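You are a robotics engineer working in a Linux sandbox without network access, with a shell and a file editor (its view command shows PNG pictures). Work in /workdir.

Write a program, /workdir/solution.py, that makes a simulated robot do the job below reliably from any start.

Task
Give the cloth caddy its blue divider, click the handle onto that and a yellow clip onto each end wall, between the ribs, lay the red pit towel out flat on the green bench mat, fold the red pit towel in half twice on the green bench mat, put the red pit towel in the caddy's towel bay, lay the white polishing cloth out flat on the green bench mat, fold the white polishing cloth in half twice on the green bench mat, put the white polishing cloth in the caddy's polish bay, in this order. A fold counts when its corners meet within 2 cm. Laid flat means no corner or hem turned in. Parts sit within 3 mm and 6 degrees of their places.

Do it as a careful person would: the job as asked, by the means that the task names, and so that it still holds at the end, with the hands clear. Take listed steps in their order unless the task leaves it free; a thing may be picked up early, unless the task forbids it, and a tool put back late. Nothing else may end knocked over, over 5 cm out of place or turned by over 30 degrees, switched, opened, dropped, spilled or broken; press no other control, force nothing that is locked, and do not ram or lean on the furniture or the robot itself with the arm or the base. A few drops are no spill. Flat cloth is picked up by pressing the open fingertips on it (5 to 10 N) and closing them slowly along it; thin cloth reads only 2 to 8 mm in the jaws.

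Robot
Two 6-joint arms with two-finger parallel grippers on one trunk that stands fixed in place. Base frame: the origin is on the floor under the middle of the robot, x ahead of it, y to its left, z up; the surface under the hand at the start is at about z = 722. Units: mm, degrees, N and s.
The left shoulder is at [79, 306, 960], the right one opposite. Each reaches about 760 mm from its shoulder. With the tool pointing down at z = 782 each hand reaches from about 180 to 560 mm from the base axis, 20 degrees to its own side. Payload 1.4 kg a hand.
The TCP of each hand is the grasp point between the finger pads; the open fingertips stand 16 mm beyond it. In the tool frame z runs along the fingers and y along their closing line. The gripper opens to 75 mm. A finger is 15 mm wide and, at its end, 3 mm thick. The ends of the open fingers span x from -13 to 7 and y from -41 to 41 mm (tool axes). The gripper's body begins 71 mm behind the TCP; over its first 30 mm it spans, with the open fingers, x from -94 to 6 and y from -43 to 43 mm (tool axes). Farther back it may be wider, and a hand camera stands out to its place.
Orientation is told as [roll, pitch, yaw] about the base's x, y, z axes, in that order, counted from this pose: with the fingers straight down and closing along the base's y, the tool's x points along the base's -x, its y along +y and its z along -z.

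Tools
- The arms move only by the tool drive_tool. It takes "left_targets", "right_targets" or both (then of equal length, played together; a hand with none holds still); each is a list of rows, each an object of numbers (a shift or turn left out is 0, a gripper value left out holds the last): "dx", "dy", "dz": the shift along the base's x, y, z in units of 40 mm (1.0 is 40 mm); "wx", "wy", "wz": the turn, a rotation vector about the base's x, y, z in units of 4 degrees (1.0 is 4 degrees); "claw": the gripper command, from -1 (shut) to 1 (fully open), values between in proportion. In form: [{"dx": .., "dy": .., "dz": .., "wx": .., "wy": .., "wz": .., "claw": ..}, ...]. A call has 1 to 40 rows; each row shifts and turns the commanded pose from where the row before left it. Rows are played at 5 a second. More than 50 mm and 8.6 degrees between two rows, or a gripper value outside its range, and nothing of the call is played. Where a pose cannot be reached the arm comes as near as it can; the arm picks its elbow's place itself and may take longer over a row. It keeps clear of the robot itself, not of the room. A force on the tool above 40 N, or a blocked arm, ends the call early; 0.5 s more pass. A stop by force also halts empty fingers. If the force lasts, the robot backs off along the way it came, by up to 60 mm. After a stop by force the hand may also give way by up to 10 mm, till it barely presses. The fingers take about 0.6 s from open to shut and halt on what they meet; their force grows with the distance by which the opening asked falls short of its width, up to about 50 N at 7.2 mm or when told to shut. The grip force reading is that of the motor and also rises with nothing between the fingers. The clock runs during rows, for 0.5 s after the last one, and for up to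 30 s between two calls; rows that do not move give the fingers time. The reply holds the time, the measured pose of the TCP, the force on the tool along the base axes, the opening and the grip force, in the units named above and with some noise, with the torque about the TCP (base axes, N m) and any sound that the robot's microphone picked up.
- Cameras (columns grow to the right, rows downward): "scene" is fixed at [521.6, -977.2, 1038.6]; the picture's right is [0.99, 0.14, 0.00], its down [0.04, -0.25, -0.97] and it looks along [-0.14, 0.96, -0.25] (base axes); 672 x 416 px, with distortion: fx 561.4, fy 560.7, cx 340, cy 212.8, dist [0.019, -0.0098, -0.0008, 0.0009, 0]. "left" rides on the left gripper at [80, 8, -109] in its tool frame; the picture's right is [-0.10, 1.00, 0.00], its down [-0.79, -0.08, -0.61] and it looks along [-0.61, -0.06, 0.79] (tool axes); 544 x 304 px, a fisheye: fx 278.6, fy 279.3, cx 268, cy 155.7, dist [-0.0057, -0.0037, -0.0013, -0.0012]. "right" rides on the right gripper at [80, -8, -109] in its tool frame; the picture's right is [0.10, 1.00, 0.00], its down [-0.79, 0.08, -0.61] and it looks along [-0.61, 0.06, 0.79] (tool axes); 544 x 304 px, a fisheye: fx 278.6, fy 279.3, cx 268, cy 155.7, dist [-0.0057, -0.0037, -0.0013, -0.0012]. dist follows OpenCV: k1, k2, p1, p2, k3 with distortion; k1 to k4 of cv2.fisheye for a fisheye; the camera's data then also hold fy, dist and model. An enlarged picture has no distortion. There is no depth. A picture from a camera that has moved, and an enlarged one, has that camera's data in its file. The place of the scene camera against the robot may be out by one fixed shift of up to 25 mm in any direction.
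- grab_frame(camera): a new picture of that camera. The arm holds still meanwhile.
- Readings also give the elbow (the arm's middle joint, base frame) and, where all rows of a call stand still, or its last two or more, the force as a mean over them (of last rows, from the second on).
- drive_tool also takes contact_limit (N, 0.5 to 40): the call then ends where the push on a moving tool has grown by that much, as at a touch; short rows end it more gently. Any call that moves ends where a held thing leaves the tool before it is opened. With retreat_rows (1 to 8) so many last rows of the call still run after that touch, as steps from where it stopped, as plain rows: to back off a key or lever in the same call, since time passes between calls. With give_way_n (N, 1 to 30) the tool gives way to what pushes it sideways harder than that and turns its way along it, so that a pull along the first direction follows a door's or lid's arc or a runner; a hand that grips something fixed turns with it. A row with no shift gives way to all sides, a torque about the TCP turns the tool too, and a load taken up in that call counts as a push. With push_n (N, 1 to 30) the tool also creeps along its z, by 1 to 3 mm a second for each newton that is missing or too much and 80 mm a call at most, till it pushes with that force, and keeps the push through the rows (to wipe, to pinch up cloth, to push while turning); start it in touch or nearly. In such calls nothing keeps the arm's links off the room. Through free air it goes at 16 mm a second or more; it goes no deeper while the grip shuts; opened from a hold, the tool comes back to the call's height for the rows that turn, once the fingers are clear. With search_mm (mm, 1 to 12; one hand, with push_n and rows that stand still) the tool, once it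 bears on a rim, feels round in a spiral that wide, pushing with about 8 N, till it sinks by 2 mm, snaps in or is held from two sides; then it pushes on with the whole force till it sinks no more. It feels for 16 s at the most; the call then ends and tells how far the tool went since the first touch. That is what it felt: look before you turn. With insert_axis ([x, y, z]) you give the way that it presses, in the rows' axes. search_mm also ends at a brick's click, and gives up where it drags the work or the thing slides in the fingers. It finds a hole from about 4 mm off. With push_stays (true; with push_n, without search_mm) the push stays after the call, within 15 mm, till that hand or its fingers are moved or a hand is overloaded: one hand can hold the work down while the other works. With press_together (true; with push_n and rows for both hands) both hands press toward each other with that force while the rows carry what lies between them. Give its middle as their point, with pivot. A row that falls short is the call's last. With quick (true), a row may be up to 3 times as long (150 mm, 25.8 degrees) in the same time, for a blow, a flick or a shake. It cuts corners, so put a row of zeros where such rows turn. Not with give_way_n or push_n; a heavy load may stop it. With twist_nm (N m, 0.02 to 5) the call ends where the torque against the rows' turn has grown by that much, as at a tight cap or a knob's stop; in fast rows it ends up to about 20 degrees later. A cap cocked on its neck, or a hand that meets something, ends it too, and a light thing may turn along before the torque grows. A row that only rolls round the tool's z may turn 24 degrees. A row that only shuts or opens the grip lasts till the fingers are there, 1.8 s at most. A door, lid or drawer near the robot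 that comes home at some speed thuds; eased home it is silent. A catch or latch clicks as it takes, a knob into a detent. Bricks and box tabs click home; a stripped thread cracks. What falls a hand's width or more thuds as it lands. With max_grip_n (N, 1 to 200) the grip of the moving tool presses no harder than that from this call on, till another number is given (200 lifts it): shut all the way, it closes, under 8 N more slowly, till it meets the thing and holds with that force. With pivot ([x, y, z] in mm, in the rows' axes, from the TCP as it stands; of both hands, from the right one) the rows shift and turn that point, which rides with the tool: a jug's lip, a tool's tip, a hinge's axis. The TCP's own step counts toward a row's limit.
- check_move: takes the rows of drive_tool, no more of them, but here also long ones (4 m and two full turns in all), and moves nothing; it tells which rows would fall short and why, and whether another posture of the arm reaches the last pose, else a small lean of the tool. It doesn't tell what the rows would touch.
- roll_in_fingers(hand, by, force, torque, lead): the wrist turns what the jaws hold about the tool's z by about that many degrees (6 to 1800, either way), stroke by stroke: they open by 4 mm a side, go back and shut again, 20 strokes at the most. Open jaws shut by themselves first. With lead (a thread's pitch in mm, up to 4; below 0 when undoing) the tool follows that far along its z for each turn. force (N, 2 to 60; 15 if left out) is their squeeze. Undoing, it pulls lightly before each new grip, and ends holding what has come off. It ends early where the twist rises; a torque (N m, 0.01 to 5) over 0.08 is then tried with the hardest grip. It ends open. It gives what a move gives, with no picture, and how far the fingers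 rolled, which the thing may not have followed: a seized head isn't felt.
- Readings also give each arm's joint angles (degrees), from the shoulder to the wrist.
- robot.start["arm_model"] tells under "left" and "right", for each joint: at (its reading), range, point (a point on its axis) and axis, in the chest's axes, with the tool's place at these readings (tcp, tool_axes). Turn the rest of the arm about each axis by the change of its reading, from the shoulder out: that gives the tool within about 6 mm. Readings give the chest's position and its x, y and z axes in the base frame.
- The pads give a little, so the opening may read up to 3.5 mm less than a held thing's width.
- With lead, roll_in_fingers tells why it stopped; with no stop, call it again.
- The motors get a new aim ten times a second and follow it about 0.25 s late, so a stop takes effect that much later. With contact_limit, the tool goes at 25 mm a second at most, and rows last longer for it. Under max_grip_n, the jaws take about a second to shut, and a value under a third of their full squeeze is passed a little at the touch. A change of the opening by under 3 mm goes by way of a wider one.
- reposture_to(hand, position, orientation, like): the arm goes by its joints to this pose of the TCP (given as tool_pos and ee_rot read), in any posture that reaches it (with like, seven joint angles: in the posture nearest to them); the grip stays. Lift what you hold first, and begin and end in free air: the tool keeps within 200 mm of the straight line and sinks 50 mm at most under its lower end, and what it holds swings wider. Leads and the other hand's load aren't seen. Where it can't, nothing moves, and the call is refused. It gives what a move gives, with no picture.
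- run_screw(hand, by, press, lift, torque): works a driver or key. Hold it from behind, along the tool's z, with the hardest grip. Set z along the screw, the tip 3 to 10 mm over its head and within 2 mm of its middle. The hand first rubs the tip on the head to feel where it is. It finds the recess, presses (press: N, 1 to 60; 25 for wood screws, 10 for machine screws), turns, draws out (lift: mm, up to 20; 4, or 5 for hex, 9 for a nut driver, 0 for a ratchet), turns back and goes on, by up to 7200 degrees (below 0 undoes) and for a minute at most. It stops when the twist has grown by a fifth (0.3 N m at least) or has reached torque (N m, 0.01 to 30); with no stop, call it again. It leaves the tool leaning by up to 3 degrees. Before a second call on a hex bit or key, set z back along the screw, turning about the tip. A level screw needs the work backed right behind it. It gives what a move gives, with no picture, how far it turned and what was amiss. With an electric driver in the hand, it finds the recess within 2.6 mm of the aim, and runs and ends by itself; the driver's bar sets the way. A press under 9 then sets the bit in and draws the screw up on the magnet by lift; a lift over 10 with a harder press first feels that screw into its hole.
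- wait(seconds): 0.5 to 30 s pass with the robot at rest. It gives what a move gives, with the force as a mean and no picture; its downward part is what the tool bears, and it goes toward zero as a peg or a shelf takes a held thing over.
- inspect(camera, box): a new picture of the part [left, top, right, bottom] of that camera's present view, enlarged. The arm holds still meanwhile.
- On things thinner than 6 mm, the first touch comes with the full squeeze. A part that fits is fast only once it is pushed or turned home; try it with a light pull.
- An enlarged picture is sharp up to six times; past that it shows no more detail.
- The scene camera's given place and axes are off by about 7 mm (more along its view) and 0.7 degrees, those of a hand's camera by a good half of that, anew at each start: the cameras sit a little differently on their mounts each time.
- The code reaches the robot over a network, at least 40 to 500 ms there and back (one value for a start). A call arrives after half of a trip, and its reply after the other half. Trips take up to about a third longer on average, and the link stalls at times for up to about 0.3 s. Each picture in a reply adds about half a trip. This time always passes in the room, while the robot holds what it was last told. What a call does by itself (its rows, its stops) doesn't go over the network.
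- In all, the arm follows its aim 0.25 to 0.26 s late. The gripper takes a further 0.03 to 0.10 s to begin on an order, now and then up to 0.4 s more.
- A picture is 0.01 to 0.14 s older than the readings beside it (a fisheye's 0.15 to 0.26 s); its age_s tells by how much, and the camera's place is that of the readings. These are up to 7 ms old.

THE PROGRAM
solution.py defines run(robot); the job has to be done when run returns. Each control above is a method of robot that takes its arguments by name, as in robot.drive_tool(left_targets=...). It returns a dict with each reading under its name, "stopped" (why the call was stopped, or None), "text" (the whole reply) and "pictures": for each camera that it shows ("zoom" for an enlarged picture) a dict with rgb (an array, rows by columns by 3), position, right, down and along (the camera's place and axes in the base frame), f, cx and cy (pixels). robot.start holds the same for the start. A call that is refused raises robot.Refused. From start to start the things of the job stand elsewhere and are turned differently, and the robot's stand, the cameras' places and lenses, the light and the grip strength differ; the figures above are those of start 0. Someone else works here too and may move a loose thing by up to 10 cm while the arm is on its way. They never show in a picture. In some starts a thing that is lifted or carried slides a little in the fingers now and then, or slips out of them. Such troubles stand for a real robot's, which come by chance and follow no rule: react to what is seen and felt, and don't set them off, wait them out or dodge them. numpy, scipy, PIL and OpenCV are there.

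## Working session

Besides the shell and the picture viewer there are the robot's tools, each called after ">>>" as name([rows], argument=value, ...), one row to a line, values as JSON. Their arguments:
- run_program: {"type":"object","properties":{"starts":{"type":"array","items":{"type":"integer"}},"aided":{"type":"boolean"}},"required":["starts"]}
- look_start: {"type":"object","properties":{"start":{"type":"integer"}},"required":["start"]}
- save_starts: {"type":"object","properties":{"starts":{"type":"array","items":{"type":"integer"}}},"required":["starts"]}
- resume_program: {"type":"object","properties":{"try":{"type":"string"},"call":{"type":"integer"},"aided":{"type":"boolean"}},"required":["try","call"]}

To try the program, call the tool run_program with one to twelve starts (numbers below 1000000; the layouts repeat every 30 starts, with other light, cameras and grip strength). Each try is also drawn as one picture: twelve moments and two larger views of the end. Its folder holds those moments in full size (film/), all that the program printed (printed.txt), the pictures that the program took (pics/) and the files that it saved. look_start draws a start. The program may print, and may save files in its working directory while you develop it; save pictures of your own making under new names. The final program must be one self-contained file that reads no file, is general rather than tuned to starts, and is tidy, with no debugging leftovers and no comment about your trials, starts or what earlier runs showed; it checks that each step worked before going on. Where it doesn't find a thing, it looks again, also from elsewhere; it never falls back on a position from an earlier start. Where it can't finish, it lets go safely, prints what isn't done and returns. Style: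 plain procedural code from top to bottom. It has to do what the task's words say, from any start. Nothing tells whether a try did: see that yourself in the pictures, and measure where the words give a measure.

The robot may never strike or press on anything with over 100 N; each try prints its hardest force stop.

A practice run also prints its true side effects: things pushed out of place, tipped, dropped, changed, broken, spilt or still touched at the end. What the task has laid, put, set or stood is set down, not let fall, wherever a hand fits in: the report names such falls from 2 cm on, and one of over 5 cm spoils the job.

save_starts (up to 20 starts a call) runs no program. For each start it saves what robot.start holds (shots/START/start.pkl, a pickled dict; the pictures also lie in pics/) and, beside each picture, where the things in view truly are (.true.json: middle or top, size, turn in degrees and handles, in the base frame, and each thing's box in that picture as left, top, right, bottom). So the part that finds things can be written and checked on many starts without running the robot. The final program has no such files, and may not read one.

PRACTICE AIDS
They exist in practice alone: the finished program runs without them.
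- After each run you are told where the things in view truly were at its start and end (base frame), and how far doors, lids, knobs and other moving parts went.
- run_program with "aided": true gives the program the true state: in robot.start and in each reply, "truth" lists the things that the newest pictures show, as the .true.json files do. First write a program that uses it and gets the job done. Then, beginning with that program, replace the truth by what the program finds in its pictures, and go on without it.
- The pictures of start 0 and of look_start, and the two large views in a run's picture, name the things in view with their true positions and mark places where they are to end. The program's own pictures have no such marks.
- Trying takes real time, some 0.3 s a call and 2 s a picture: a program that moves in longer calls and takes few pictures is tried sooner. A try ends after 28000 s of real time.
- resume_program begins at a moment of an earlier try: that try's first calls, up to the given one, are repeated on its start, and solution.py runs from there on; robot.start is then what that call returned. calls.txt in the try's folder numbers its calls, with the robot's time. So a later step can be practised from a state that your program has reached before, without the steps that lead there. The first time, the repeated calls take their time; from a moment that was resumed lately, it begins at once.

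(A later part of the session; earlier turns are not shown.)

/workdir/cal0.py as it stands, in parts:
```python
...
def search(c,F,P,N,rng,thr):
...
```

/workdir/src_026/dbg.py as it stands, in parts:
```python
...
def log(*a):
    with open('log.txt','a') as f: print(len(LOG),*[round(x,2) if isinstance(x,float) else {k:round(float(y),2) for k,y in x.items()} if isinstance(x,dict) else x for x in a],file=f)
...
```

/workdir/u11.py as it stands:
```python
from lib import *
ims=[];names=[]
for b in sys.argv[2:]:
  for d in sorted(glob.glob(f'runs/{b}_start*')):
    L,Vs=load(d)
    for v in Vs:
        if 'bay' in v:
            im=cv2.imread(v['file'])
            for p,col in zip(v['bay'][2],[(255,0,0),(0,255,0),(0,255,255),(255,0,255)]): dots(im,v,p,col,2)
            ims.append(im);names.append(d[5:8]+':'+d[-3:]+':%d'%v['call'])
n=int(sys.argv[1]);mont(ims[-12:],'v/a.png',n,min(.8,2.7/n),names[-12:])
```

View /tmp/v.png

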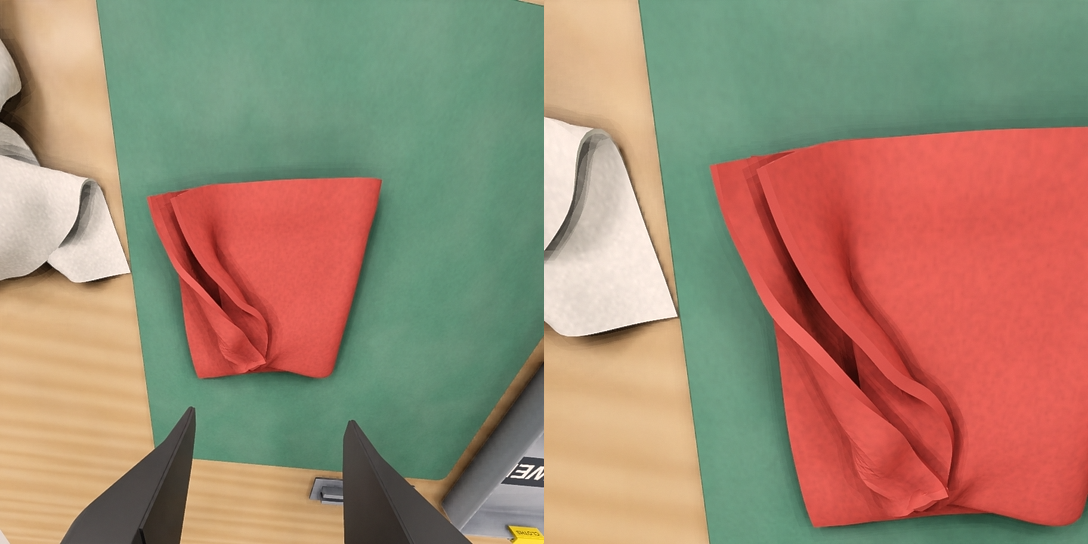

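```bash
cd /workdir; cat > u19.py <<'E'
import glob,re,sys,numpy as np
for col in ('red','white'):
  for b in sys.argv[1:]:
    D=[]
    for f in sorted(glob.glob(f'runs/{b}_start*/log.txt')):
        prev=None; info=''
        for l in open(f):
            if re.search(r'^\d+ (stow |===== stow)',l): info+=' '+re.sub(' +',' ',l.strip().split(' ',1)[1])[:48]
            m=re.search(r'STACK (\w+) gap (\d+) ((?:\(-?\d+,-?\d+\)){3}) z \[(.*?)\]',l)
            if 'fold red' in l or 'begin red' in l: c='red'
            if 'fold white' in l or 'begin white' in l: c='white'
            if m:
                v=np.array(re.findall(r'-?\d+',m.group(3)),int)
                if m.group(1)=='stowed' and prev is not None and c==col:
                    print(col,f[5:-8],'d',v-prev,'gap',g,m.group(2),info[:110]); D.append(v-prev)
                prev=v; g=m.group(2); info=''
    if D: print('  median',np.median(D,0))
E
python3 u19.py 025 027 028 | cut -c1-170; grep -n "def stow" -A34 src_025/d_cloth.py | tail -20; grep -n "'lift'\|'stow'" src_025/d_cloth.py | head -4
```

```text
red 025_start150 d [ 1  5  1  6 -1 14] gap 16 15  stow 7.39 right [-0.0 -1.0 0.0] 97.44
red 025_start198 d [-2 -2 -2  3 -7  9] gap 20 26  stow 2.09 right [-0.1 -1.0 0.0] 96.63
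red 025_start205 d [ 3 -1  3  1  4  4] gap 11 12  stow 2.14 right [ 0.0 -1.0 0.0] 95.21
red 025_start269 d [-32 -11 -16 -10  12   1] gap 19 35  stow 11.55 right [-0.0 -1.0 0.0] 102.71
  median [-0.5 -1.5 -0.5  2.   1.5  6.5]
red 027_start164 d [-15  -3  -3  -2  -6   1] gap 27 19  stow 0.0 right [-0.0 -1.0 0.0] 105.69
red 027_start164 d [ 8 -2  1 -3  2 -6] gap 19 23  stow 0.0 right [-0.0 -1.0 0.0] 116.35
red 027_start164 d [ 37 -16  31 -17  31 -13] gap 23 63  stow 0.0 right [-0.0 -1.0 0.0] 105.86
red 027_start164 d [-41  -4 -17  -7 -20  -3] gap 32 50 
red 027_start175 d [ 5 -2  3  1  8  2] gap 20 21  stow 0.0 right [ 0.0 -1.0 0.0] 101.34
red 027_start175 d [ 8 -3 14 -2  6  0] gap 21 28 
red 027_start175 d [ 9 -5  0  2  2  7] gap 28 39 
red 027_start175 d [ 4 -5 -4  1 -2  6] gap 39 51 
red 027_start179 d [-2 -5  2 -5  0 -5] gap 19 19  stow 0.0 right [-0.0 -1.0 0.0] 108.47
red 027_start179 d [ 7  3  3 -9  6  9] gap 19 22 
red 027_start179 d [1 2 5 9 9 2] gap 22 22  stow 0.0 right [-0.0 -1.0 0.0] 105.46
red 027_start179 d [ 6 -3 -2 10 -6  7] gap 22 30 
red 027_start179 d [-31   0  -7   2  -9   2] gap 30 22 
red 027_start183 d [3 1 1 5 1 2] gap 28 30  stow 0.0 right [-0.0 -1.0 0.0] 111.78
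red 027_start183 d [ 4 -2  4  0  2 -3] gap 30 32  stow 0.0 right [-0.0 -1.0 0.0] 112.05
red 027_start183 d [ 1 -2  1 -4 -3 -2] gap 32 35  stow 0.0 right [-0.0 -1.0 0.0] 114.82
red 027_start183 d [-3 -4 -9 -1 -9  2] gap 35 43  stow 0.0 right [-0.0 -1.0 0.0] 115.85
red 027_start183 d [6 9 3 5 4 2] gap 43 43  stow 2.08 right [-0.0 -1.0 0.0] 109.26
red 027_start205 d [6 1 4 3 8 2] gap 19 17  stow 0.0 right [ 0.0 -1.0 0.0] 106.17
red 027_start205 d [ 0 -6  1 -7  1 -4] gap 17 18  stow 0.0 right [ 0.0 -1.0 0.0] 110.9
red 027_start205 d [-17   8  -4   3  -2   4] gap 18 14 
red 027_start205 d [ 18 -10   7  -5   7  -3] gap 14 20  stow 0.0 right [ 0.0 -1.0 0.0] 98.36
red 027_start205 d [ 5 -4  8  8  3  4] gap 20 26  stow 3.14 right [ 0.0 -1.0 0.0] 105.41
  median [ 4. -3.  1.  0.  2.  2.]
red 028_start240 d [ 4 13  0 17 -3 17] gap 12 20  stow 11.93 right [ 0.0 -1.0 0.0] 109.57
red 028_start241 d [ 0  6  1  9 -8  7] gap 19 25  stow 2.06 right [ 0.0 -1.0 0.0] 110.58
red 028_start246 d [ 4  6  4  8  7 16] gap 22 16  stow 7.06 right [-0.0 -1.0 0.0] 114.94
red 028_start247 d [ 3 -3 -6  5 -6  7] gap 12 24  stow 8.04 right [-0.0 -1.0 0.0] 107.92
red 028_start257 d [ -1  11  -4  25 -10  20] gap 20 23  stow 11.63 right [-0.0 -1.0 0.0] 112.6
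red 028_start265 d [-1  8 -8 13 -8 16] gap 23 31  stow 3.1 right [ 0.0 -1.0 0.0] 112.16
red 028_start272 d [ 2 18 -2 20 -7 20] gap 14 24  stow 11.13 right [-0.0 -1.0 0.0] 107.41
red 028_start282 d [ 4  9 -4 14 -1 16] gap 12 16  stow 2.06 right [-0.0 -1.0 0.0] 104.91
red 028_start294 d [ 6 10  4 20  7 21] gap 14 22  stow 16.99 right [ 0.0 -1.0 0.0] 115.6
  median [ 3.  9. -2. 14. -6. 16.]
white 025_start150 d [ 21 -14  81 -20  83 -18] gap 14 88  stow 0.0 right [ 0.0 -1.0 0.0] 99.91
white 025_start181 d [ 31 -24  32 -21  29 -27] gap 12 51  stow 0.0 right [ 0.0 -1.0 0.0] 103.55
white 025_start187 d [  4   2  50 -28  60 -26] gap 8 67  stow 0.0 right [ 0.0 -1.0 0.0] 101.2
white 025_start187 d [-12  10  -8   4 -18  11] gap 12 22  stow 0.0 right [0.0 1.0 0.0] 92.08
white 025_start187 d [27 -3 20  6 22 12] gap 22 28  stow 0.0 right [-0.0 -1.0 0.0] 82.6
white 025_start187 d [-2 18 -2 14 -2  8] gap 28 26  stow 0.0 right [ 0.1 -1.0 0.0] 109.2
white 025_start187 d [ 47 -13  52 -12  57 -13] gap 26 68  stow 0.0 right [ 0.1 -1.0 0.0] 107.49
white 025_start187 d [ -6  -7   7 -13   0  -2] gap 27 41  stow 0.0 right [0.0 1.0 0.0] 119.15
white 025_start191 d [  5  -9 -66 -20  43 -37] gap 17 98  stow 0.0 right [-0.0 -1.0 0.0] 113.06
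white 025_start191 d [  5   1   1 -16  32 -19] gap 12 34  stow 0.0 right [-0.0 -1.0 0.0] 79.87
white 025_start198 d [ 33  -9  50 -24  43  -9] gap 13 65  stow 0.06 right [ 0.0 -1.0 0.0] 100.37
white 025_start209 d [39 21 19 25 80 17] gap 33 95  stow 0.0 right [-0.0 -1.0 0.0] 96.74
white 025_start209 d [11 -6 15  1 11  4] gap 14 25  stow 0.0 right [ 0.0 -1.0 0.0] 95.95
white 025_start209 d [ 57 -14  53  -7  55 -16] gap 25 82  stow 0.0 right [ 0.0 -1.0 0.0] 119.07
white 025_start209 d [ -5   5 -14  12 -18  12] gap 18 24  stow 0.0 right [0.1 1.0 0.0] 89.65
white 025_start209 d [ 2  4  9 11  7 14] gap 24 23  stow 22.14 right [-0.0 -1.0 0.0] 112.26
white 025_start227 d [  3   0  65 -10  90  15] gap 37 97  stow 0.0 right [ 0.0 -1.0 0.0] 114.05
white 025_start227 d [32 -1 27  3 39 11] gap 19 28  stow 0.0 right [-0.0 -1.0 0.0] 74.24
white 025_start227 d [30 -5 33  0 29  2] gap 28 58  stow 0.0 right [ 0.0 -1.0 0.0] 113.58
white 025_start230 d [10  7 22  7 55  3] gap 7 49  stow 0.0 right [ 0.0 -1.0 0.0] 68.1
  median [10.5 -2.  21.  -3.5 35.5  2.5]
white 027_start151 d [  3   2  17 -17   9  -8] gap 9 30 
white 027_start151 d [-8  7 -6  9 -7  8] gap 19 18 
white 027_start151 d [-4  4 -4  5 -3  2] gap 24 27 
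white 027_start151 d [-5  6 -3  6 -3  4] gap 26 30 
white 027_start151 d [ -2  -1  -6   1 -12  -4] gap 38 49 
white 027_start153 d [ 5 -4  6 -7  4 -3] gap 13 13 
white 027_start157 d [ -9   4 -15  13 -24  15] gap 27 25 
white 027_start157 d [ -3  -1  -3   1  -1 -11] gap 25 26  stow 3.0 left 85.0
white 027_start162 d [-2  5 -3  5  2  0] gap 31 30 
white 027_start162 d [-2  0  2 -7 -4 -6] gap 31 30 
white 027_start162 d [-8  7 -4  2 -8  0] gap 37 41 
white 027_start162 d [13  9 15  7 13  3] gap 49 47 
white 027_start165 d [ 0  2  4 -3 -1  0] gap 22 22 
white 027_start165 d [-4  5  3 -1 -5  3] gap 25 27 
white 027_start165 d [ 2 -2 10 -6 -3 -7] gap 27 28 
white 027_start165 d [ -3   0  12 -11   3 -11] gap 30 33 
white 027_start165 d [-7  2  4 -6  0 -3] gap 38 42 
white 027_start165 d [ -7   4 -14   4  -9   2] gap 42 44  stow 9.0 right 85.0
white 027_start169 d [-1  1  0 -2  2 -7] gap 11 18 
white 027_start169 d [3 2 3 1 7 0] gap 24 23 
white 027_start169 d [ 1  2  4  0 -2  3] gap 29 26 
white 027_start169 d [-2  3  1  4  5  3] gap 48 45 
  median [-2.   2.   1.5  1.  -1.5  0. ]
white 028_start240 d [  3  -7 -16   3 -21  -1] gap 15 25  stow 3.0 left [-0.0 1.0 0.0] 102.19
white 028_start241 d [-10   2 -10  -3   3  10] gap 9 18  stow 14.84 right [-1.0 -0.0 0.0] 92.86
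white 028_start246 d [39 48 43 34 30 40] gap 14 60  stow 7.63 right [0.0 1.0 0.0] 97.72
white 028_start247 d [ 0  5  8  7 -6  3] gap 9 19  stow 3.6 left [0.0 1.0 0.0] 106.37
white 028_start257 d [-34  -1   6 -11 -20  -5] gap 24 44  stow 3.0 left [0.0 1.0 0.0] 94.56
white 028_start265 d [-10   7 -26  -7 -19  -1] gap 14 14  stow 14.84 right [-1.0 -0.0 0.0] 95.74
white 028_start272 d [ -7   0 -15   4 -20  -5] gap 13 25  stow 3.0 left [0.0 1.0 0.0] 105.31
white 028_start282 d [-10   6 -28  -2  -1   1] gap 14 23  stow 12.33 right [-1.0 0.0 0.0] 87.0
white 028_start294 d [  5   3   6 -11  -6  -9] gap 10 13  stow 3.97 left [-0.0 1.0 0.0] 107.02
  median [ -7.   3. -10.  -2.  -6.  -1.]
977-                        options.append((cost + abs(quarter) / 30 + 3 * pinch['cost'], pinch, end, -swing @ inward))
978-    if not options:
979-        raise RuntimeError(f"the folded {cloth['name']} lies out of reach")
980-    cost, pinch, (point, rotation), onward = min(options, key=lambda option: option[0])
981-    if not pinch_up([pinch]):
982-        return
983-    hand = pinch['hand']
984-    drop = ((corners - tips(hand)) @ inward).max()
985-    point, top = point + np.clip((pinch['inner'] - tips(hand)) @ inward, -5, 12) * onward, TABLE + drop + 110
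986-    note('stow', cost, hand, onward, drop)
987-    shift_hands([hand], 0.8 * drop * UP + 0.3 * drop * inward, 20)
988-    shift_hands([hand], (top - place(goal(hand), TIP)[2]) * UP)
989-    carry_cloth({hand: (at_height(point - onward * (drop - 25), top), rotation)}, 28)
990-    if not carried([hand]):
991-        return
992-    for back, height, step in ((drop - 25, drop + 40, 20), (drop + 6, drop + 12, 14), (drop - 30, drop - 16, 14), (-6, 0, 14)):
993-        carry_cloth({hand: (at_height(point - onward * back, max(FLOOR + height, point[2])), rotation)}, step)
994-    play()
995-    smooth_out(pinch, onward, FLOOR + 6 + cloth['lift'].get('high', 0) + 0.5 * thickness, 0, cloth['lift'].get('share', 0.25))
996-
12:         'lift': {'along': 32, 'depth': 56, 'rise': 16.8, 'shift': 1, 'force': 8}}
16:            'lift': {'along': 28, 'depth': 44, 'rise': 5.6, 'shift': 1, 'force': 8}}
964:    corners = four_sides(shape, way)[0][cloth['lift'].get('order', [0, 1, 2, 3])]
968:        found = edge_pinches(hand, edge_point(shape, corners[3] + cloth['lift']['along'] * unit(corners[0] - corners[3]), inward), inward, cloth['lift'])
```

```bash
cd /workdir; python3 u11.py 6 028; ls -t /tmp/*.png | head -2; for s in 246 257 272 294; do grep -E "^[0-9]+ (stow |hanging)|STACK stowed" -B0 -A0 runs/028_start$s/log.txt | cut -c1-170; done
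```

```text
/tmp/v.png
307 stow 7.06 right [-0.0 -1.0  0.0] 114.94
308 hanging [([90, 303, 210], 10.0)] own [[45, 294, 224], [58, 287, 215], [65, 278, 200], [57, 304, 223]]
--
310 STACK stowed gap 16 (9,1)(11,9)(-5,6) z [ 5 12 15 23] 0.24
--
453 stow 7.63 right [0.0 1.0 0.0] 97.72
454 hanging [([-73, 228, 195], 3.1)] own [[-116, 253, 93], [-115, 276, 95], [-132, 231, 113], [-125, 224, 96]]
--
456 STACK stowed gap 60 (43,40)(46,38)(29,45) z [5 3 9 7] 0.23
263 stow 3.0 left [0.0 1.0 0.0] 94.56
264 hanging [([-73, 234, 186], 3.7)] own [[-130, 200, 122], [-149, 201, 147], [-161, 212, 105], [-142, 194, 149]]
--
266 STACK stowed gap 44 (-44,1)(-13,-26)(-26,-10) z [14 33 36 21] 0.22
--
340 stow 11.63 right [-0.0 -1.0  0.0] 112.6
341 hanging [([85, 301, 203], 8.1)] own [[37, 305, 205], [51, 299, 178], [44, 294, 185], [41, 284, 202]]
--
343 STACK stowed gap 23 (3,10)(12,13)(-10,20) z [ 5  8 13 23] 0.25
254 stow 11.13 right [-0.0 -1.0  0.0] 107.41
255 hanging [([93, 307, 206], 13.4)] own [[48, 318, 218], [77, 280, 175], [62, 286, 186], [58, 280, 189]]
--
257 STACK stowed gap 24 (1,15)(3,21)(-16,18) z [ 5 22 29 38] 0.26
--
405 stow 3.0 left [0.0 1.0 0.0] 105.31
406 hanging [([-71, 232, 199], 3.9)] own [[-155, 211, 129], [-147, 247, 128], [-156, 249, 113], [-141, 201, 142]]
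--
408 STACK stowed gap 25 (-10,-6)(-7,0)(-24,-5) z [16 21 39 44] 0.23
298 stow 16.99 right [ 0.0 -1.0  0.0] 115.6
299 hanging [([89, 301, 206], 7.9)] own [[47, 298, 183], [72, 285, 168], [68, 290, 175], [55, 284, 179]]
--
301 STACK stowed gap 22 (10,3)(14,16)(4,22) z [ 5  8 10 19] 0.25
--
577 stow 3.97 left [-0.0  1.0  0.0] 107.02
578 hanging [([-67, 234, 199], 6.6)] own [[-153, 230, 147], [-148, 212, 146], [-138, 202, 159], [-150, 231, 137]]
--
580 STACK stowed gap 13 (3,0)(5,-4)(-7,-8) z [15 19 33 33] 0.21
```

View /tmp/v.png

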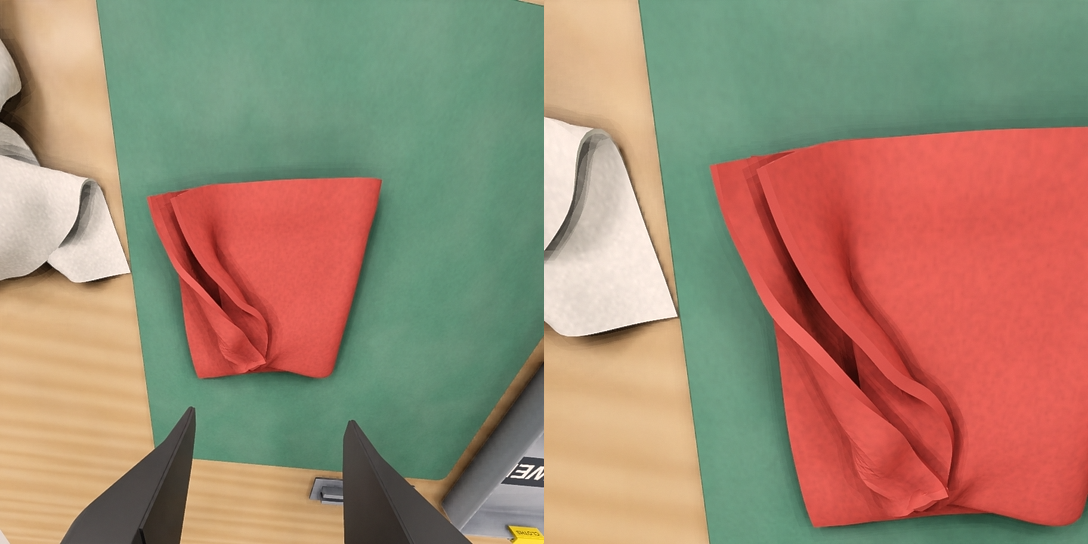

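```bash
cd /workdir; cat src/e17.py | cut -c1-210 | head -70; grep -n "def note_stack" -A14 src/dbg.py | cut -c1-220; for s in 027_start205 027_start183; do grep -E "^[0-9]+ (hanging|placed)|STACK (stowed|seen)|=====" runs/$s/log.txt | awk '/hanging/{f=1} f' | cut -c1-130 | head -12; done
```

```text
LIMIT=1680
RED=(175,179,183,164,205,198)
class Late(Exception): pass
def late(t):
    if time.time()-T0>t or S['reply']['time_s']>t*.6: raise Late()
def draw(n,shape):
    late(1330);log('--- op',n,S['reply']['time_s'])
_pinch_up,_smooth_out=pinch_up,smooth_out
def peek():
    if MOCK: return
    p=S['robot'].start['pictures']['scene'];q=local(picture_pose(p),V['spot']);x,y=p['cx']+p['f']*q[0]/q[2],p['cy']+p['f']*q[1]/q[2]
    S['robot'].inspect(camera='scene',box=[int(x-90),int(y-75),int(x+90),int(y+35)])
def pinch_up(ps,exact=False):
    if not V.get('probe'): return _pinch_up(ps,exact)
    p=ps[0];h=p['hand'];V['spot']=p['outer']+[30,0,0]
    if not _pinch_up(ps,exact): return False
    at=tips(h);shift_hands([h],50*UP+22*p['inward'],20);play();peek();o=own(S['cloth'])[V['order']];miss=(o[:,2]-724).min()<12 and not MOCK
    log('PROBE','miss' if miss else 'held',(o[:,2]-724).round(),length(o-tips(h)).round(),opening(h))
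    shift_hands([h],-50*UP-22*p['inward'],20);play()
    if miss:
        carry_cloth({h:(at_height(p['inner']-14*p['inward'],MAT_TOP+28),goal(h)[1])},10);play();_smooth_out(p,-p['inward'],MAT_TOP+18,0,.25)
    return not miss
def smooth_out(p,way,level,force,share):
    if V.get('back'):
        h=p['hand'];note_stack(S['cloth'],'bay');note_scene();R=p['rotation'];d=100
        shift_hands([h],90*UP-50*way,20);shift_hands([h],90*UP,25);end=on_mat(np.clip(410-frame('mat')[0][0],-60,25),0,14)
        carry_cloth({h:(at_height(end-100*way,MAT_TOP+185),R)});lay({h:(end,R)},way,d,60)
    _smooth_out(p,way,level,force,share)
def trial(cloth):
    S['cloth']=cloth;shape=see_cloth(cloth,on_mat(70,-250));ch=lambda *a:a[RNG.integers(len(a))];red=cloth['springy']
    for round_ in range(6):
        shape=lay_flat(cloth,shape);log('FLAT');late(1380)
        if red: s,r=ch((1.8,8.4),(1.3,18),(1.8,18));cloth['fold'].update(shift=s,rise=r)
        shape,gap=fold_twice(cloth,shape);log('GAP',float(gap))
        for n in range(5 if red else 6):
            if not MOCK and not(shape['open']<.33 and gaps_now(cloth,2)<45): break
            late(1570);real=time.time()-T0>1400 or time.time()-T0>1100 and n==(4 if red else 5) or MOCK and n==2
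            if red: cloth['lift']=dict(along=ch(28,40),depth=ch(46,56),rise=ch(25,35),shift=ch(1,1.5),force=ch(4,8))
            else: cloth['lift']=dict(along=60,depth=56,rise=ch(4,10),shift=1.3,force=ch(4,7),high=ch(16,44))
            log('===== stow',S['reply']['time_s'],list(cloth['lift'].values()),n,int(real));note_stack(cloth,'before');cloth['bay']='towel'
            b=on_mat(np.clip(410-frame('mat')[0][0],-60,25),-50,0)
            V.update(probe=red and not real,back=not red and not real)
            if red: lift_in(cloth,shape,bay_of(cloth) if real else b)
            else: slide_in(cloth,shape,bay_of(cloth)-10*EAST)
            V.update(probe=0,back=0)
            if real: note_stack(cloth,'stowed');log('SETTLE',settle(cloth));note_stack(cloth,'settled');return
            shape=see_cloth(cloth,b,4);note_stack(cloth,'stowed')
        late(1150);log('===== unfold',S['reply']['time_s'])
        if shape['open']<.7: drag_out(cloth,shape,on_mat(-120,-160));shape=see_cloth(cloth,work_spot())
def main(robot):
    begin(robot);survey();V.update(draw=draw)
    try:
        S['squeeze']=22;S['holder']=((on_mat(190,75,30),np.eye(3)),np.array([30.,180,64]))
        S['fitted']=[((np.array([0,0,746.]),yaw(90)),PLATE),((np.array([0,0,777.]),yaw(90)),TAB),((np.array([0,0,788.]),yaw(90)),SIZE['handle'])]
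        trial(TOWEL if START in RED else POLISHER)
    except Late: log('LATE')
_lift_pinches=lift_pinches
def lift_pinches(*a): return [p for p in _lift_pinches(*a) if START in RED+(157,) or p['hand']=='right']
114:def note_stack(cloth,what,shape=None,points=None,gap=0,stroke=None):
115-    w=-frame('mat')[1][:,1];o=own(cloth)[V['order']];B=np.c_[w,np.cross(w,UP)];f=lambda P:''.join('(%d,%d)'%tuple(p) for p in (np.reshape(P,(-1,3))@B).round());x=[]
116-    if what=='strip': log('===== fold2',S['reply']['time_s'],cloth['bite'],list(cloth['fold'].values()));return
117-    if shape: shape['view']['cloth']['order']=list(V['order']);x=['est %d'%gap,f(points-o[0]),'stroke',f(stroke)]
118-    log('STACK',what,'gap',round(gaps_now(cloth,2)),f(o[1:]-o[0]),'z',(o[:,2]-724).round().astype(int),TRUTH[cloth['name']][0]['lies_open'],*x)
119-if MOCK:
120-    _plan=plan
121-    def plan(hand,pose=None,claw=None,step=35,rows=None,push=None): _plan(hand,pose,claw,step,rows,None if S['held'] else push)
```

```bash
cd /workdir; f=$(grep -o "save([^)]*)\|imwrite([^,]*" u11.py); echo $f; cp "$(ls -t *.png /tmp/*.jpg 2>/dev/null | head -1)" /tmp/w.png; ls -lt *.png | head -2; for s in 240 241 246 247 257 265 272 282 294; do grep -B2 -E "^[0-9]+ stow " runs/028_start$s/log.txt | cut -c1-130 | grep -v "^--"; done; grep -h -B2 -A2 -E "^[0-9]+ stow " runs/025_start{150,198,205}/log.txt | cut -c1-130
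```

```text
213 shut right open 14.2 tilt 23 dir -87 off [20.0  3.9 11.1] Fz 11.0 16.5
214 lifted [9.6] [[-74, -100, 54], [-72, -118, 13], [-64, -118, 29], [-74, -116, 50]]
214 stow 11.93 right [ 0.0 -1.0  0.0] 109.57
314 shut left open 4.1 tilt 31 dir 86 off [11.5  0.5  3.3] Fz 18.0 44.4
315 lifted [4.5] [[-101, -112, 12], [-105, -98, 3], [-106, -103, 1], [-103, -96, 11]]
315 stow 3.0 left [-0.0  1.0  0.0] 102.19
280 shut right open 17.4 tilt 6 dir 88 off [ 7.7 -1.5  5.7] Fz 8.2 6.3
281 lifted [3.6] [[-48, -110, 16], [-44, -124, 13], [-42, -118, 8], [-50, -115, 1]]
281 stow 14.84 right [-1.0 -0.0  0.0] 92.86
373 shut right open 18.8 tilt 23 dir -86 off [20.7  3.1  9.7] Fz 11.6 4.0
374 lifted [15.0] [[-34, -99, 55], [-32, -118, 21], [-27, -127, 27], [-21, -124, 32]]
374 stow 2.06 right [ 0.0 -1.0  0.0] 110.58
306 shut right open 26.0 tilt 23 dir -89 off [22.1  3.4  8.3] Fz 11.2 0.4
307 lifted [11.7] [[-85, -97, 56], [-77, -103, 43], [-84, -109, 20], [-72, -87, 51]]
307 stow 7.06 right [-0.0 -1.0  0.0] 114.94
452 shut right open 15.8 tilt 6 dir 88 off [11.3 -1.5  5.3] Fz 10.1 1.4
453 lifted [3.1] [[-91, -122, 4], [-98, -115, 1], [-105, -112, 9], [-102, -120, 10]]
453 stow 7.63 right [0.0 1.0 0.0] 97.72
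463 shut left open 9.9 tilt 36 dir 91 off [16.3  4.1  2.7] Fz 15.4 25.5
464 lifted [9.1] [[-48, -120, 3], [-46, -105, 20], [-44, -116, 18], [-47, -111, 4]]
464 stow 3.6 left [0.0 1.0 0.0] 106.37
539 shut right open 14.1 tilt 23 dir -86 off [20.1  4.6 10.4] Fz 13.3 15.3
540 lifted [9.0] [[-22, -99, 57], [-26, -116, 29], [-15, -108, 38], [-29, -115, 52]]
540 stow 8.04 right [-0.0 -1.0  0.0] 107.92
262 shut left open 11.0 tilt 31 dir 89 off [13.4  3.0  1.2] Fz 16.9 7.5
263 lifted [3.5] [[-129, -91, 18], [-148, -103, 2], [-144, -117, 1], [-140, -100, 20]]
263 stow 3.0 left [0.0 1.0 0.0] 94.56
339 shut right open 19.2 tilt 23 dir -84 off [23.7  2.5  8.8] Fz 11.5 2.3
340 lifted [8.2] [[-113, -111, 51], [-115, -128, 12], [-116, -129, 27], [-108, -126, 48]]
340 stow 11.63 right [-0.0 -1.0  0.0] 112.6
326 shut right open 5.4 tilt 6 dir 92 off [10.3  1.6  5.3] Fz 13.7 13.2
327 lifted [4.2] [[-102, -138, 7], [-98, -125, 3], [-102, -122, 3], [-105, -126, 12]]
327 stow 14.84 right [-1.0 -0.0  0.0] 95.74
414 shut right open 11.9 tilt 23 dir -90 off [18.2  6.4 10.9] Fz 11.2 13.9
415 lifted [9.3] [[-90, -112, 23], [-91, -90, 46], [-91, -106, 45], [-91, -107, 31]]
415 stow 3.1 right [ 0.0 -1.0  0.0] 112.16
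253 shut right open 16.0 tilt 23 dir -84 off [18.2  3.5 10.0] Fz 10.5 17.9
254 lifted [14.4] [[-65, -87, 56], [-63, -123, 11], [-65, -121, 27], [-63, -126, 33]]
254 stow 11.13 right [-0.0 -1.0  0.0] 107.41
404 shut left open 6.4 tilt 31 dir 91 off [14.7  6.1  2.2] Fz 17.7 23.2
405 lifted [4.4] [[-103, -131, 16], [-102, -121, 3], [-108, -124, 1], [-108, -107, 16]]
405 stow 3.0 left [0.0 1.0 0.0] 105.31
241 shut right open 16.7 tilt 23 dir -84 off [20.5  1.9 10.1] Fz 12.5 3.8
242 lifted [9.5] [[-18, -103, 55], [-16, -118, 9], [-6, -125, 23], [-14, -122, 39]]
242 stow 2.06 right [-0.0 -1.0  0.0] 104.91
359 shut right open 14.7 tilt 6 dir 89 off [ 3.7 -1.3  5.7] Fz 9.1 2.2
360 lifted [3.6] [[-42, -122, 5], [-51, -114, 3], [-50, -116, 7], [-50, -123, 4]]
360 stow 12.33 right [-1.0  0.0  0.0] 87.0
297 shut right open 23.0 tilt 25 dir -88 off [24.5  4.6 10.6] Fz 11.2 8.5
298 lifted [9.2] [[-126, -119, 43], [-126, -122, 16], [-118, -125, 26], [-120, -131, 38]]
298 stow 16.99 right [ 0.0 -1.0  0.0] 115.6
576 shut left open 13.0 tilt 36 dir 87 off [17.9  4.0  2.8] Fz 15.7 10.3
577 lifted [6.6] [[-115, -117, 4], [-123, -117, 11], [-117, -106, 19], [-118, -119, 3]]
577 stow 3.97 left [-0.0  1.0  0.0] 107.02
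281 shut right open 16.1 tilt 15 dir -84 off [18.2  0.8 11.4] Fz 13.6 17.6
282 lifted [13.8] [[-67, -103, 32], [-62, -103, 49], [-62, -79, 58], [-58, -102, 25]]
282 stow 7.39 right [-0.0 -1.0  0.0] 97.44
284 placed [([81, 249, 33], 13.0)] own [[58, 224, 27], [58, 218, 44], [56, 240, 59], [70, 226, 19]]
285 STACK stowed gap 15 (6,5)(9,5)(-6,4) z [ 5  8 17 28] 0.26
--
513 shut right open 11.2 tilt 6 dir -96 off [14.8 -4.4  5.9] Fz 17.2 19.1
514 lifted [9.8] [[-100, -94, 23], [-105, -86, 53], [-105, -89, 42], [-101, -94, 26]]
514 stow 0.0 right [ 0.0 -1.0  0.0] 99.91
516 placed [([-106, 228, 14], 3.0)] own [[-135, 278, 3], [-113, 223, 48], [-117, 223, 37], [-119, 263, 4]]
517 STACK stowed gap 88 (15,-15)(87,-13)(80,-8) z [ 3  5  9 18] 0.28
--
338 shut right open 16.2 tilt 15 dir -88 off [19.1 -0.9 10.6] Fz 14.3 14.4
339 lifted [12.5] [[-39, -93, 22], [-28, -79, 55], [-38, -97, 49], [-32, -94, 29]]
339 stow 2.09 right [-0.1 -1.0  0.0] 96.63
341 placed [([80, 245, 34], 11.9)] own [[58, 232, 28], [68, 241, 66], [56, 225, 55], [63, 230, 38]]
342 STACK stowed gap 26 (7,-8)(4,5)(-18,0) z [ 5  8 19 30] 0.25
--
545 shut right open 6.7 tilt 6 dir -90 off [18.1 -0.9  5.4] Fz 16.8 16.4
546 lifted [3.3] [[-47, -124, 8], [-41, -95, 13], [-52, -87, 38], [-58, -112, 1]]
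546 stow 0.06 right [ 0.0 -1.0  0.0] 100.37
548 placed [([-102, 230, 16], 3.4)] own [[-126, 225, 3], [-115, 226, 9], [-124, 227, 35], [-145, 267, 3]]
549 STACK stowed gap 65 (42,-19)(56,-33)(42,-15) z [ 3  5  3 14] 0.26
--
608 shut right open 15.8 tilt 15 dir -85 off [16.6 -0.6  9.8] Fz 12.3 13.5
609 lifted [11.9] [[-99, -103, 54], [-90, -103, 27], [-94, -103, 23], [-95, -92, 57]]
609 stow 2.14 right [ 0.0 -1.0  0.0] 95.21
611 placed [([83, 260, 49], 11.4)] own [[55, 239, 74], [67, 243, 48], [65, 243, 42], [58, 248, 79]]
612 STACK stowed gap 12 (8,-7)(8,-2)(-2,0) z [55 59 64 71] 0.24cp: cannot stat '': No such file or directory
ls: cannot access '*.png': No such file or directory
```

View /tmp/w.png

```text
The path /tmp/w.png does not exist. Please provide a valid path.
```

```bash
cd /workdir; grep -n "def note_hems" -A6 src/dbg.py | cut -c1-260; for s in 240 241 246 247 257 265 272 280 282 294; do awk '/fold red/{f=1} /fold2/{f=0} f' runs/028_start$s/log.txt | grep -E "HEMS|wipe" | cut -c1-130 | sed "s/^/$s /"; done; cat u11.py | tail -3; grep -n "def relax" -A8 src/a_motion.py; grep -n "def hover" -A32 src/a_motion.py
```

```text
109:def note_hems(cloth,top,bot,shape):
110-    u=unit((top[1]-top[0])*FLAT);B=np.c_[np.cross(u,UP),u];o=own(cloth);est=(bot-top)@B
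111-    T=sorted(V['T'],key=lambda i:o[i]@u);Bo=sorted(set(range(4))-set(T),key=lambda i:o[i]@u);V['order']=[Bo[1],T[1],T[0],Bo[0]]
112-    if MOCK: V['mockn']=V.get('mockn',0)+1;top[:]=bot-np.outer([[25,12],[-15,5],[0,0]][(V['mockn']-1)%3],B[:,0])
113-    log('HEMS est',*est,'true',*((o[Bo]-o[T])@B))
114-def note_stack(cloth,what,shape=None,points=None,gap=0,stroke=None):
115-    w=-frame('mat')[1][:,1];o=own(cloth)[V['order']];B=np.c_[w,np.cross(w,UP)];f=lambda P:''.join('(%d,%d)'%tuple(p) for p in (np.reshape(P,(-1,3))@B).round());x=[]
240 194 HEMS est [-13.2   0.4] [-16.3   0.3] true [-4.9 -4.2] [-1.9 -3.1]
240 194 wipe [('l', [-12, 125], [7.0, -10.0], 22), ('r', [-20, -109], [22.0, -9.0], 0)]
240 201 HEMS est [-8.0 -8.7] [ 8.7 -9.2] true [ -2.2 -12.0] [ 10.9 -10.1]
241 337 HEMS est [10.4  5.2] [-18.5   3.6] true [12.8  3.7] [-7.2  3.6]
241 337 wipe [('l', [-21, 130], [-22.0, -13.0], 0), ('r', [30, -107], [23.0, -13.0], 0)]
241 344 HEMS est [5.3 0.8] [8.4 0.7] true [ 6.9 -1.4] [ 7.9 -2.5]
241 344 wipe [('l', [-31, 124], [-15.0, -10.0], 0), ('r', [-18, -113], [-7.0, -11.0], 0)]
241 353 HEMS est [ 3.6 -0.1] [ 4.0 -0.1] true [ 5.0 -0.5] [  2.8 -11.4]
241 353 wipe [('r', [-45, 111], [-13.0, -10.0], 0)]
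241 361 HEMS est [ 2.2 -0.0] [ 2.1 -0.0] true [ 2.8 -1.4] [  2.5 -11.4]
246 287 HEMS est [-9.9 -3.1] [12.6 -4.4] true [-12.9  -7.1] [14.1 -9.8]
246 287 wipe [('r', [-72, -106], [-12.0, -3.0], 0)]
246 295 HEMS est [-10.3  -4.4] [ 4.8 -4.8] true [-16.7 -10.5] [  4.3 -10.9]
247 519 HEMS est [9.3 3.5] [-10.8   2.7] true [10.8  3.6] [-3.1  1.8]
247 519 wipe [('l', [-19, 128], [-21.0, -11.0], 0), ('r', [32, -110], [16.0, -12.0], 0)]
247 527 HEMS est [-12.1  -8.3] [11.1 -9.4] true [-5.1 -8.4] [ 8.2 -7.1]
257 306 HEMS est [8.4 4.5] [-18.1   3.7] true [8.9 1.5] [-6.1  1.7]
257 306 wipe [('l', [-110, 127], [-19.0, -12.0], 0), ('r', [-58, -109], [23.0, -13.0], 0)]
257 315 HEMS est [ 4.5 -1.1] [ 8.7 -1.2] true [ 4.9 -1.5] [ 6.6 -4.7]
257 315 wipe [('l', [-125, 117], [-14.0, -9.0], 0), ('r', [-102, -119], [-7.0, -9.0], 0)]
257 323 HEMS est [-5.6 -1.5] [ 4.6 -1.7] true [ 2.5 -5.3] [ 2.2 -8.2]
265 384 HEMS est [-14.6  -3.5] [15.9 -6.3] true [-9.0  4.0] [13.0  1.0]
265 384 wipe [('l', [-7, 129], [9.0, -5.0], 36), ('r', [-71, -100], [-16.0, -1.0], 0)]
265 394 HEMS est [ 6.9 -0.3] [ 5.3 -0.3] true [2.8 1.4] [-0.3  2.0]
265 394 wipe [('l', [-51, 128], [-19.0, -6.0], 22), ('r', [-82, -101], [-5.0, -9.0], 0)]
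265 402 HEMS est [-6.3  0.0] [-6.5  0.0] true [-0.1  2.0] [-0.1  1.0]
272 231 HEMS est [-7.0  2.0] [-19.8   2.0] true [-1.1  0.9] [-3.0 -0.3]
272 231 wipe [('l', [-66, 133], [-2.0, -12.0], 0), ('r', [-23, -105], [25.0, -12.0], 0)]
272 240 HEMS est [-4.3 -1.8] [ 7.2 -1.9] true [-4.0  0.2] [ 5.8 -3.3]
280 199 HEMS est [-18.0  -0.4] [-15.4  -0.4] true [-6.1 -2.8] [-6.1 -2.8]
280 199 wipe [('l', [-22, 124], [13.0, -8.0], 30), ('r', [-15, -110], [21.0, -7.0], 0)]
280 207 HEMS est [-7.1 -5.2] [-0.9 -5.1] true [-0.6 -7.0] [ 0.6 -5.1]
282 219 HEMS est [-10.2  -0.1] [-9.2 -0.1] true [-2.8 -7.1] [-1.8 -6.1]
282 219 wipe [('l', [-22, 128], [3.0, -10.0], 22), ('r', [35, -109], [15.0, -9.0], 0)]
282 226 HEMS est [-4.8 -6.8] [ 5.0 -6.9] true [ -4.4 -10.8] [  4.5 -12.2]
294 270 HEMS est [6.5 5.6] [-18.1   4.9] true [6.7 4.5] [-5.4  5.7]
294 270 wipe [('l', [-105, 129], [-18.0, -13.0], 0), ('r', [-56, -108], [23.0, -15.0], 0)]
294 278 HEMS est [-8.6 -3.0] [14.4 -4.4] true [ 1.0 -0.1] [11.5 -5.4]
294 278 wipe [('r', [-97, -116], [-14.0, -5.0], 0)]
294 286 HEMS est [-5.7 -1.5] [ 9.1 -2.0] true [ 1.0 -0.1] [ 6.6 -6.4]
            for p,col in zip(v['bay'][2],[(255,0,0),(0,255,0),(0,255,255),(255,0,255)]): dots(im,v,p,col,2)
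            ims.append(im);names.append(d[5:8]+':'+d[-3:]+':%d'%v['call'])
n=int(sys.argv[1]);mont(ims[-12:],'v/a.png',n,min(.8,2.7/n),names[-12:])
423:def relax(hand):
424-    """Queues a row that takes all force off the hand where it stands."""
425-    S['goal'][hand] = joints_for(hand, tool(hand))
426-    S['lead'][hand], S['trim'][hand], S['push'][hand] = np.zeros(6), np.zeros(6), np.zeros(3)
427-    queue_row(hand)
428-
429-
430-def dip(hand, depth, rows):
431-    """Queues a move down by the shoulder alone, which leaves the other joints as they stand."""
439:def hover(hand, pose, height):
440-    """Queues a move to where a dip by a height ends in a pose."""
441-    target = joints_for(hand, pose)
442-    target[1] += height / levers(hand, target)[1, 2]
443-    plan(hand, pose_at(hand, target), step=7)
444-    pause(hand, 1)
445-
446-
447-def line_up(hand, pose, point=TIP, tolerance=0.9):
448-    """Lets the wrist make up for the other joints' friction, until a dip would take a point of the tool to its place in a pose.
449-
450-    Tells whether it stood nearly right from the first."""
451-    target = joints_for(hand, pose)
452-    lever = levers(hand, target, point)
453-    sway = length(lever - lever[1] * lever[:, 2:] / lever[1, 2])
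454-    urge, misses = np.zeros(6), []
455-    while play() and len(misses) < 5:
456-        joints = joints_for(hand, tool(hand))
457-        steps = np.linalg.solve(lever[[1, 3, 4]].T, (target - joints) @ lever)[1:]
458-        misses.append((np.abs(steps) * sway[3:5]).max())
459-        note('line', steps * sway[3:5])
460-        if misses[-1] <= tolerance + 0.3 * (len(misses) == 1):
461-            return len(misses) == 1
462-        for joint, step in zip((3, 4), steps):
463-            if abs(step) * sway[joint] > tolerance:
464-                way = np.sign(step)
465-                urge[joint] = urge[joint] * 1.3 + 0.14 * way if urge[joint] * way > 0 else 0.01 * way
466-                S['lead'][hand][joint] = way * DEAD_BAND[joint]
467-                S['trim'][hand][joint] = np.clip(joints[joint] + step + urge[joint] - S['goal'][hand][joint], -3.5, 3.5)
468-        pause(hand, 1)
469-    return False
470-
471-
```

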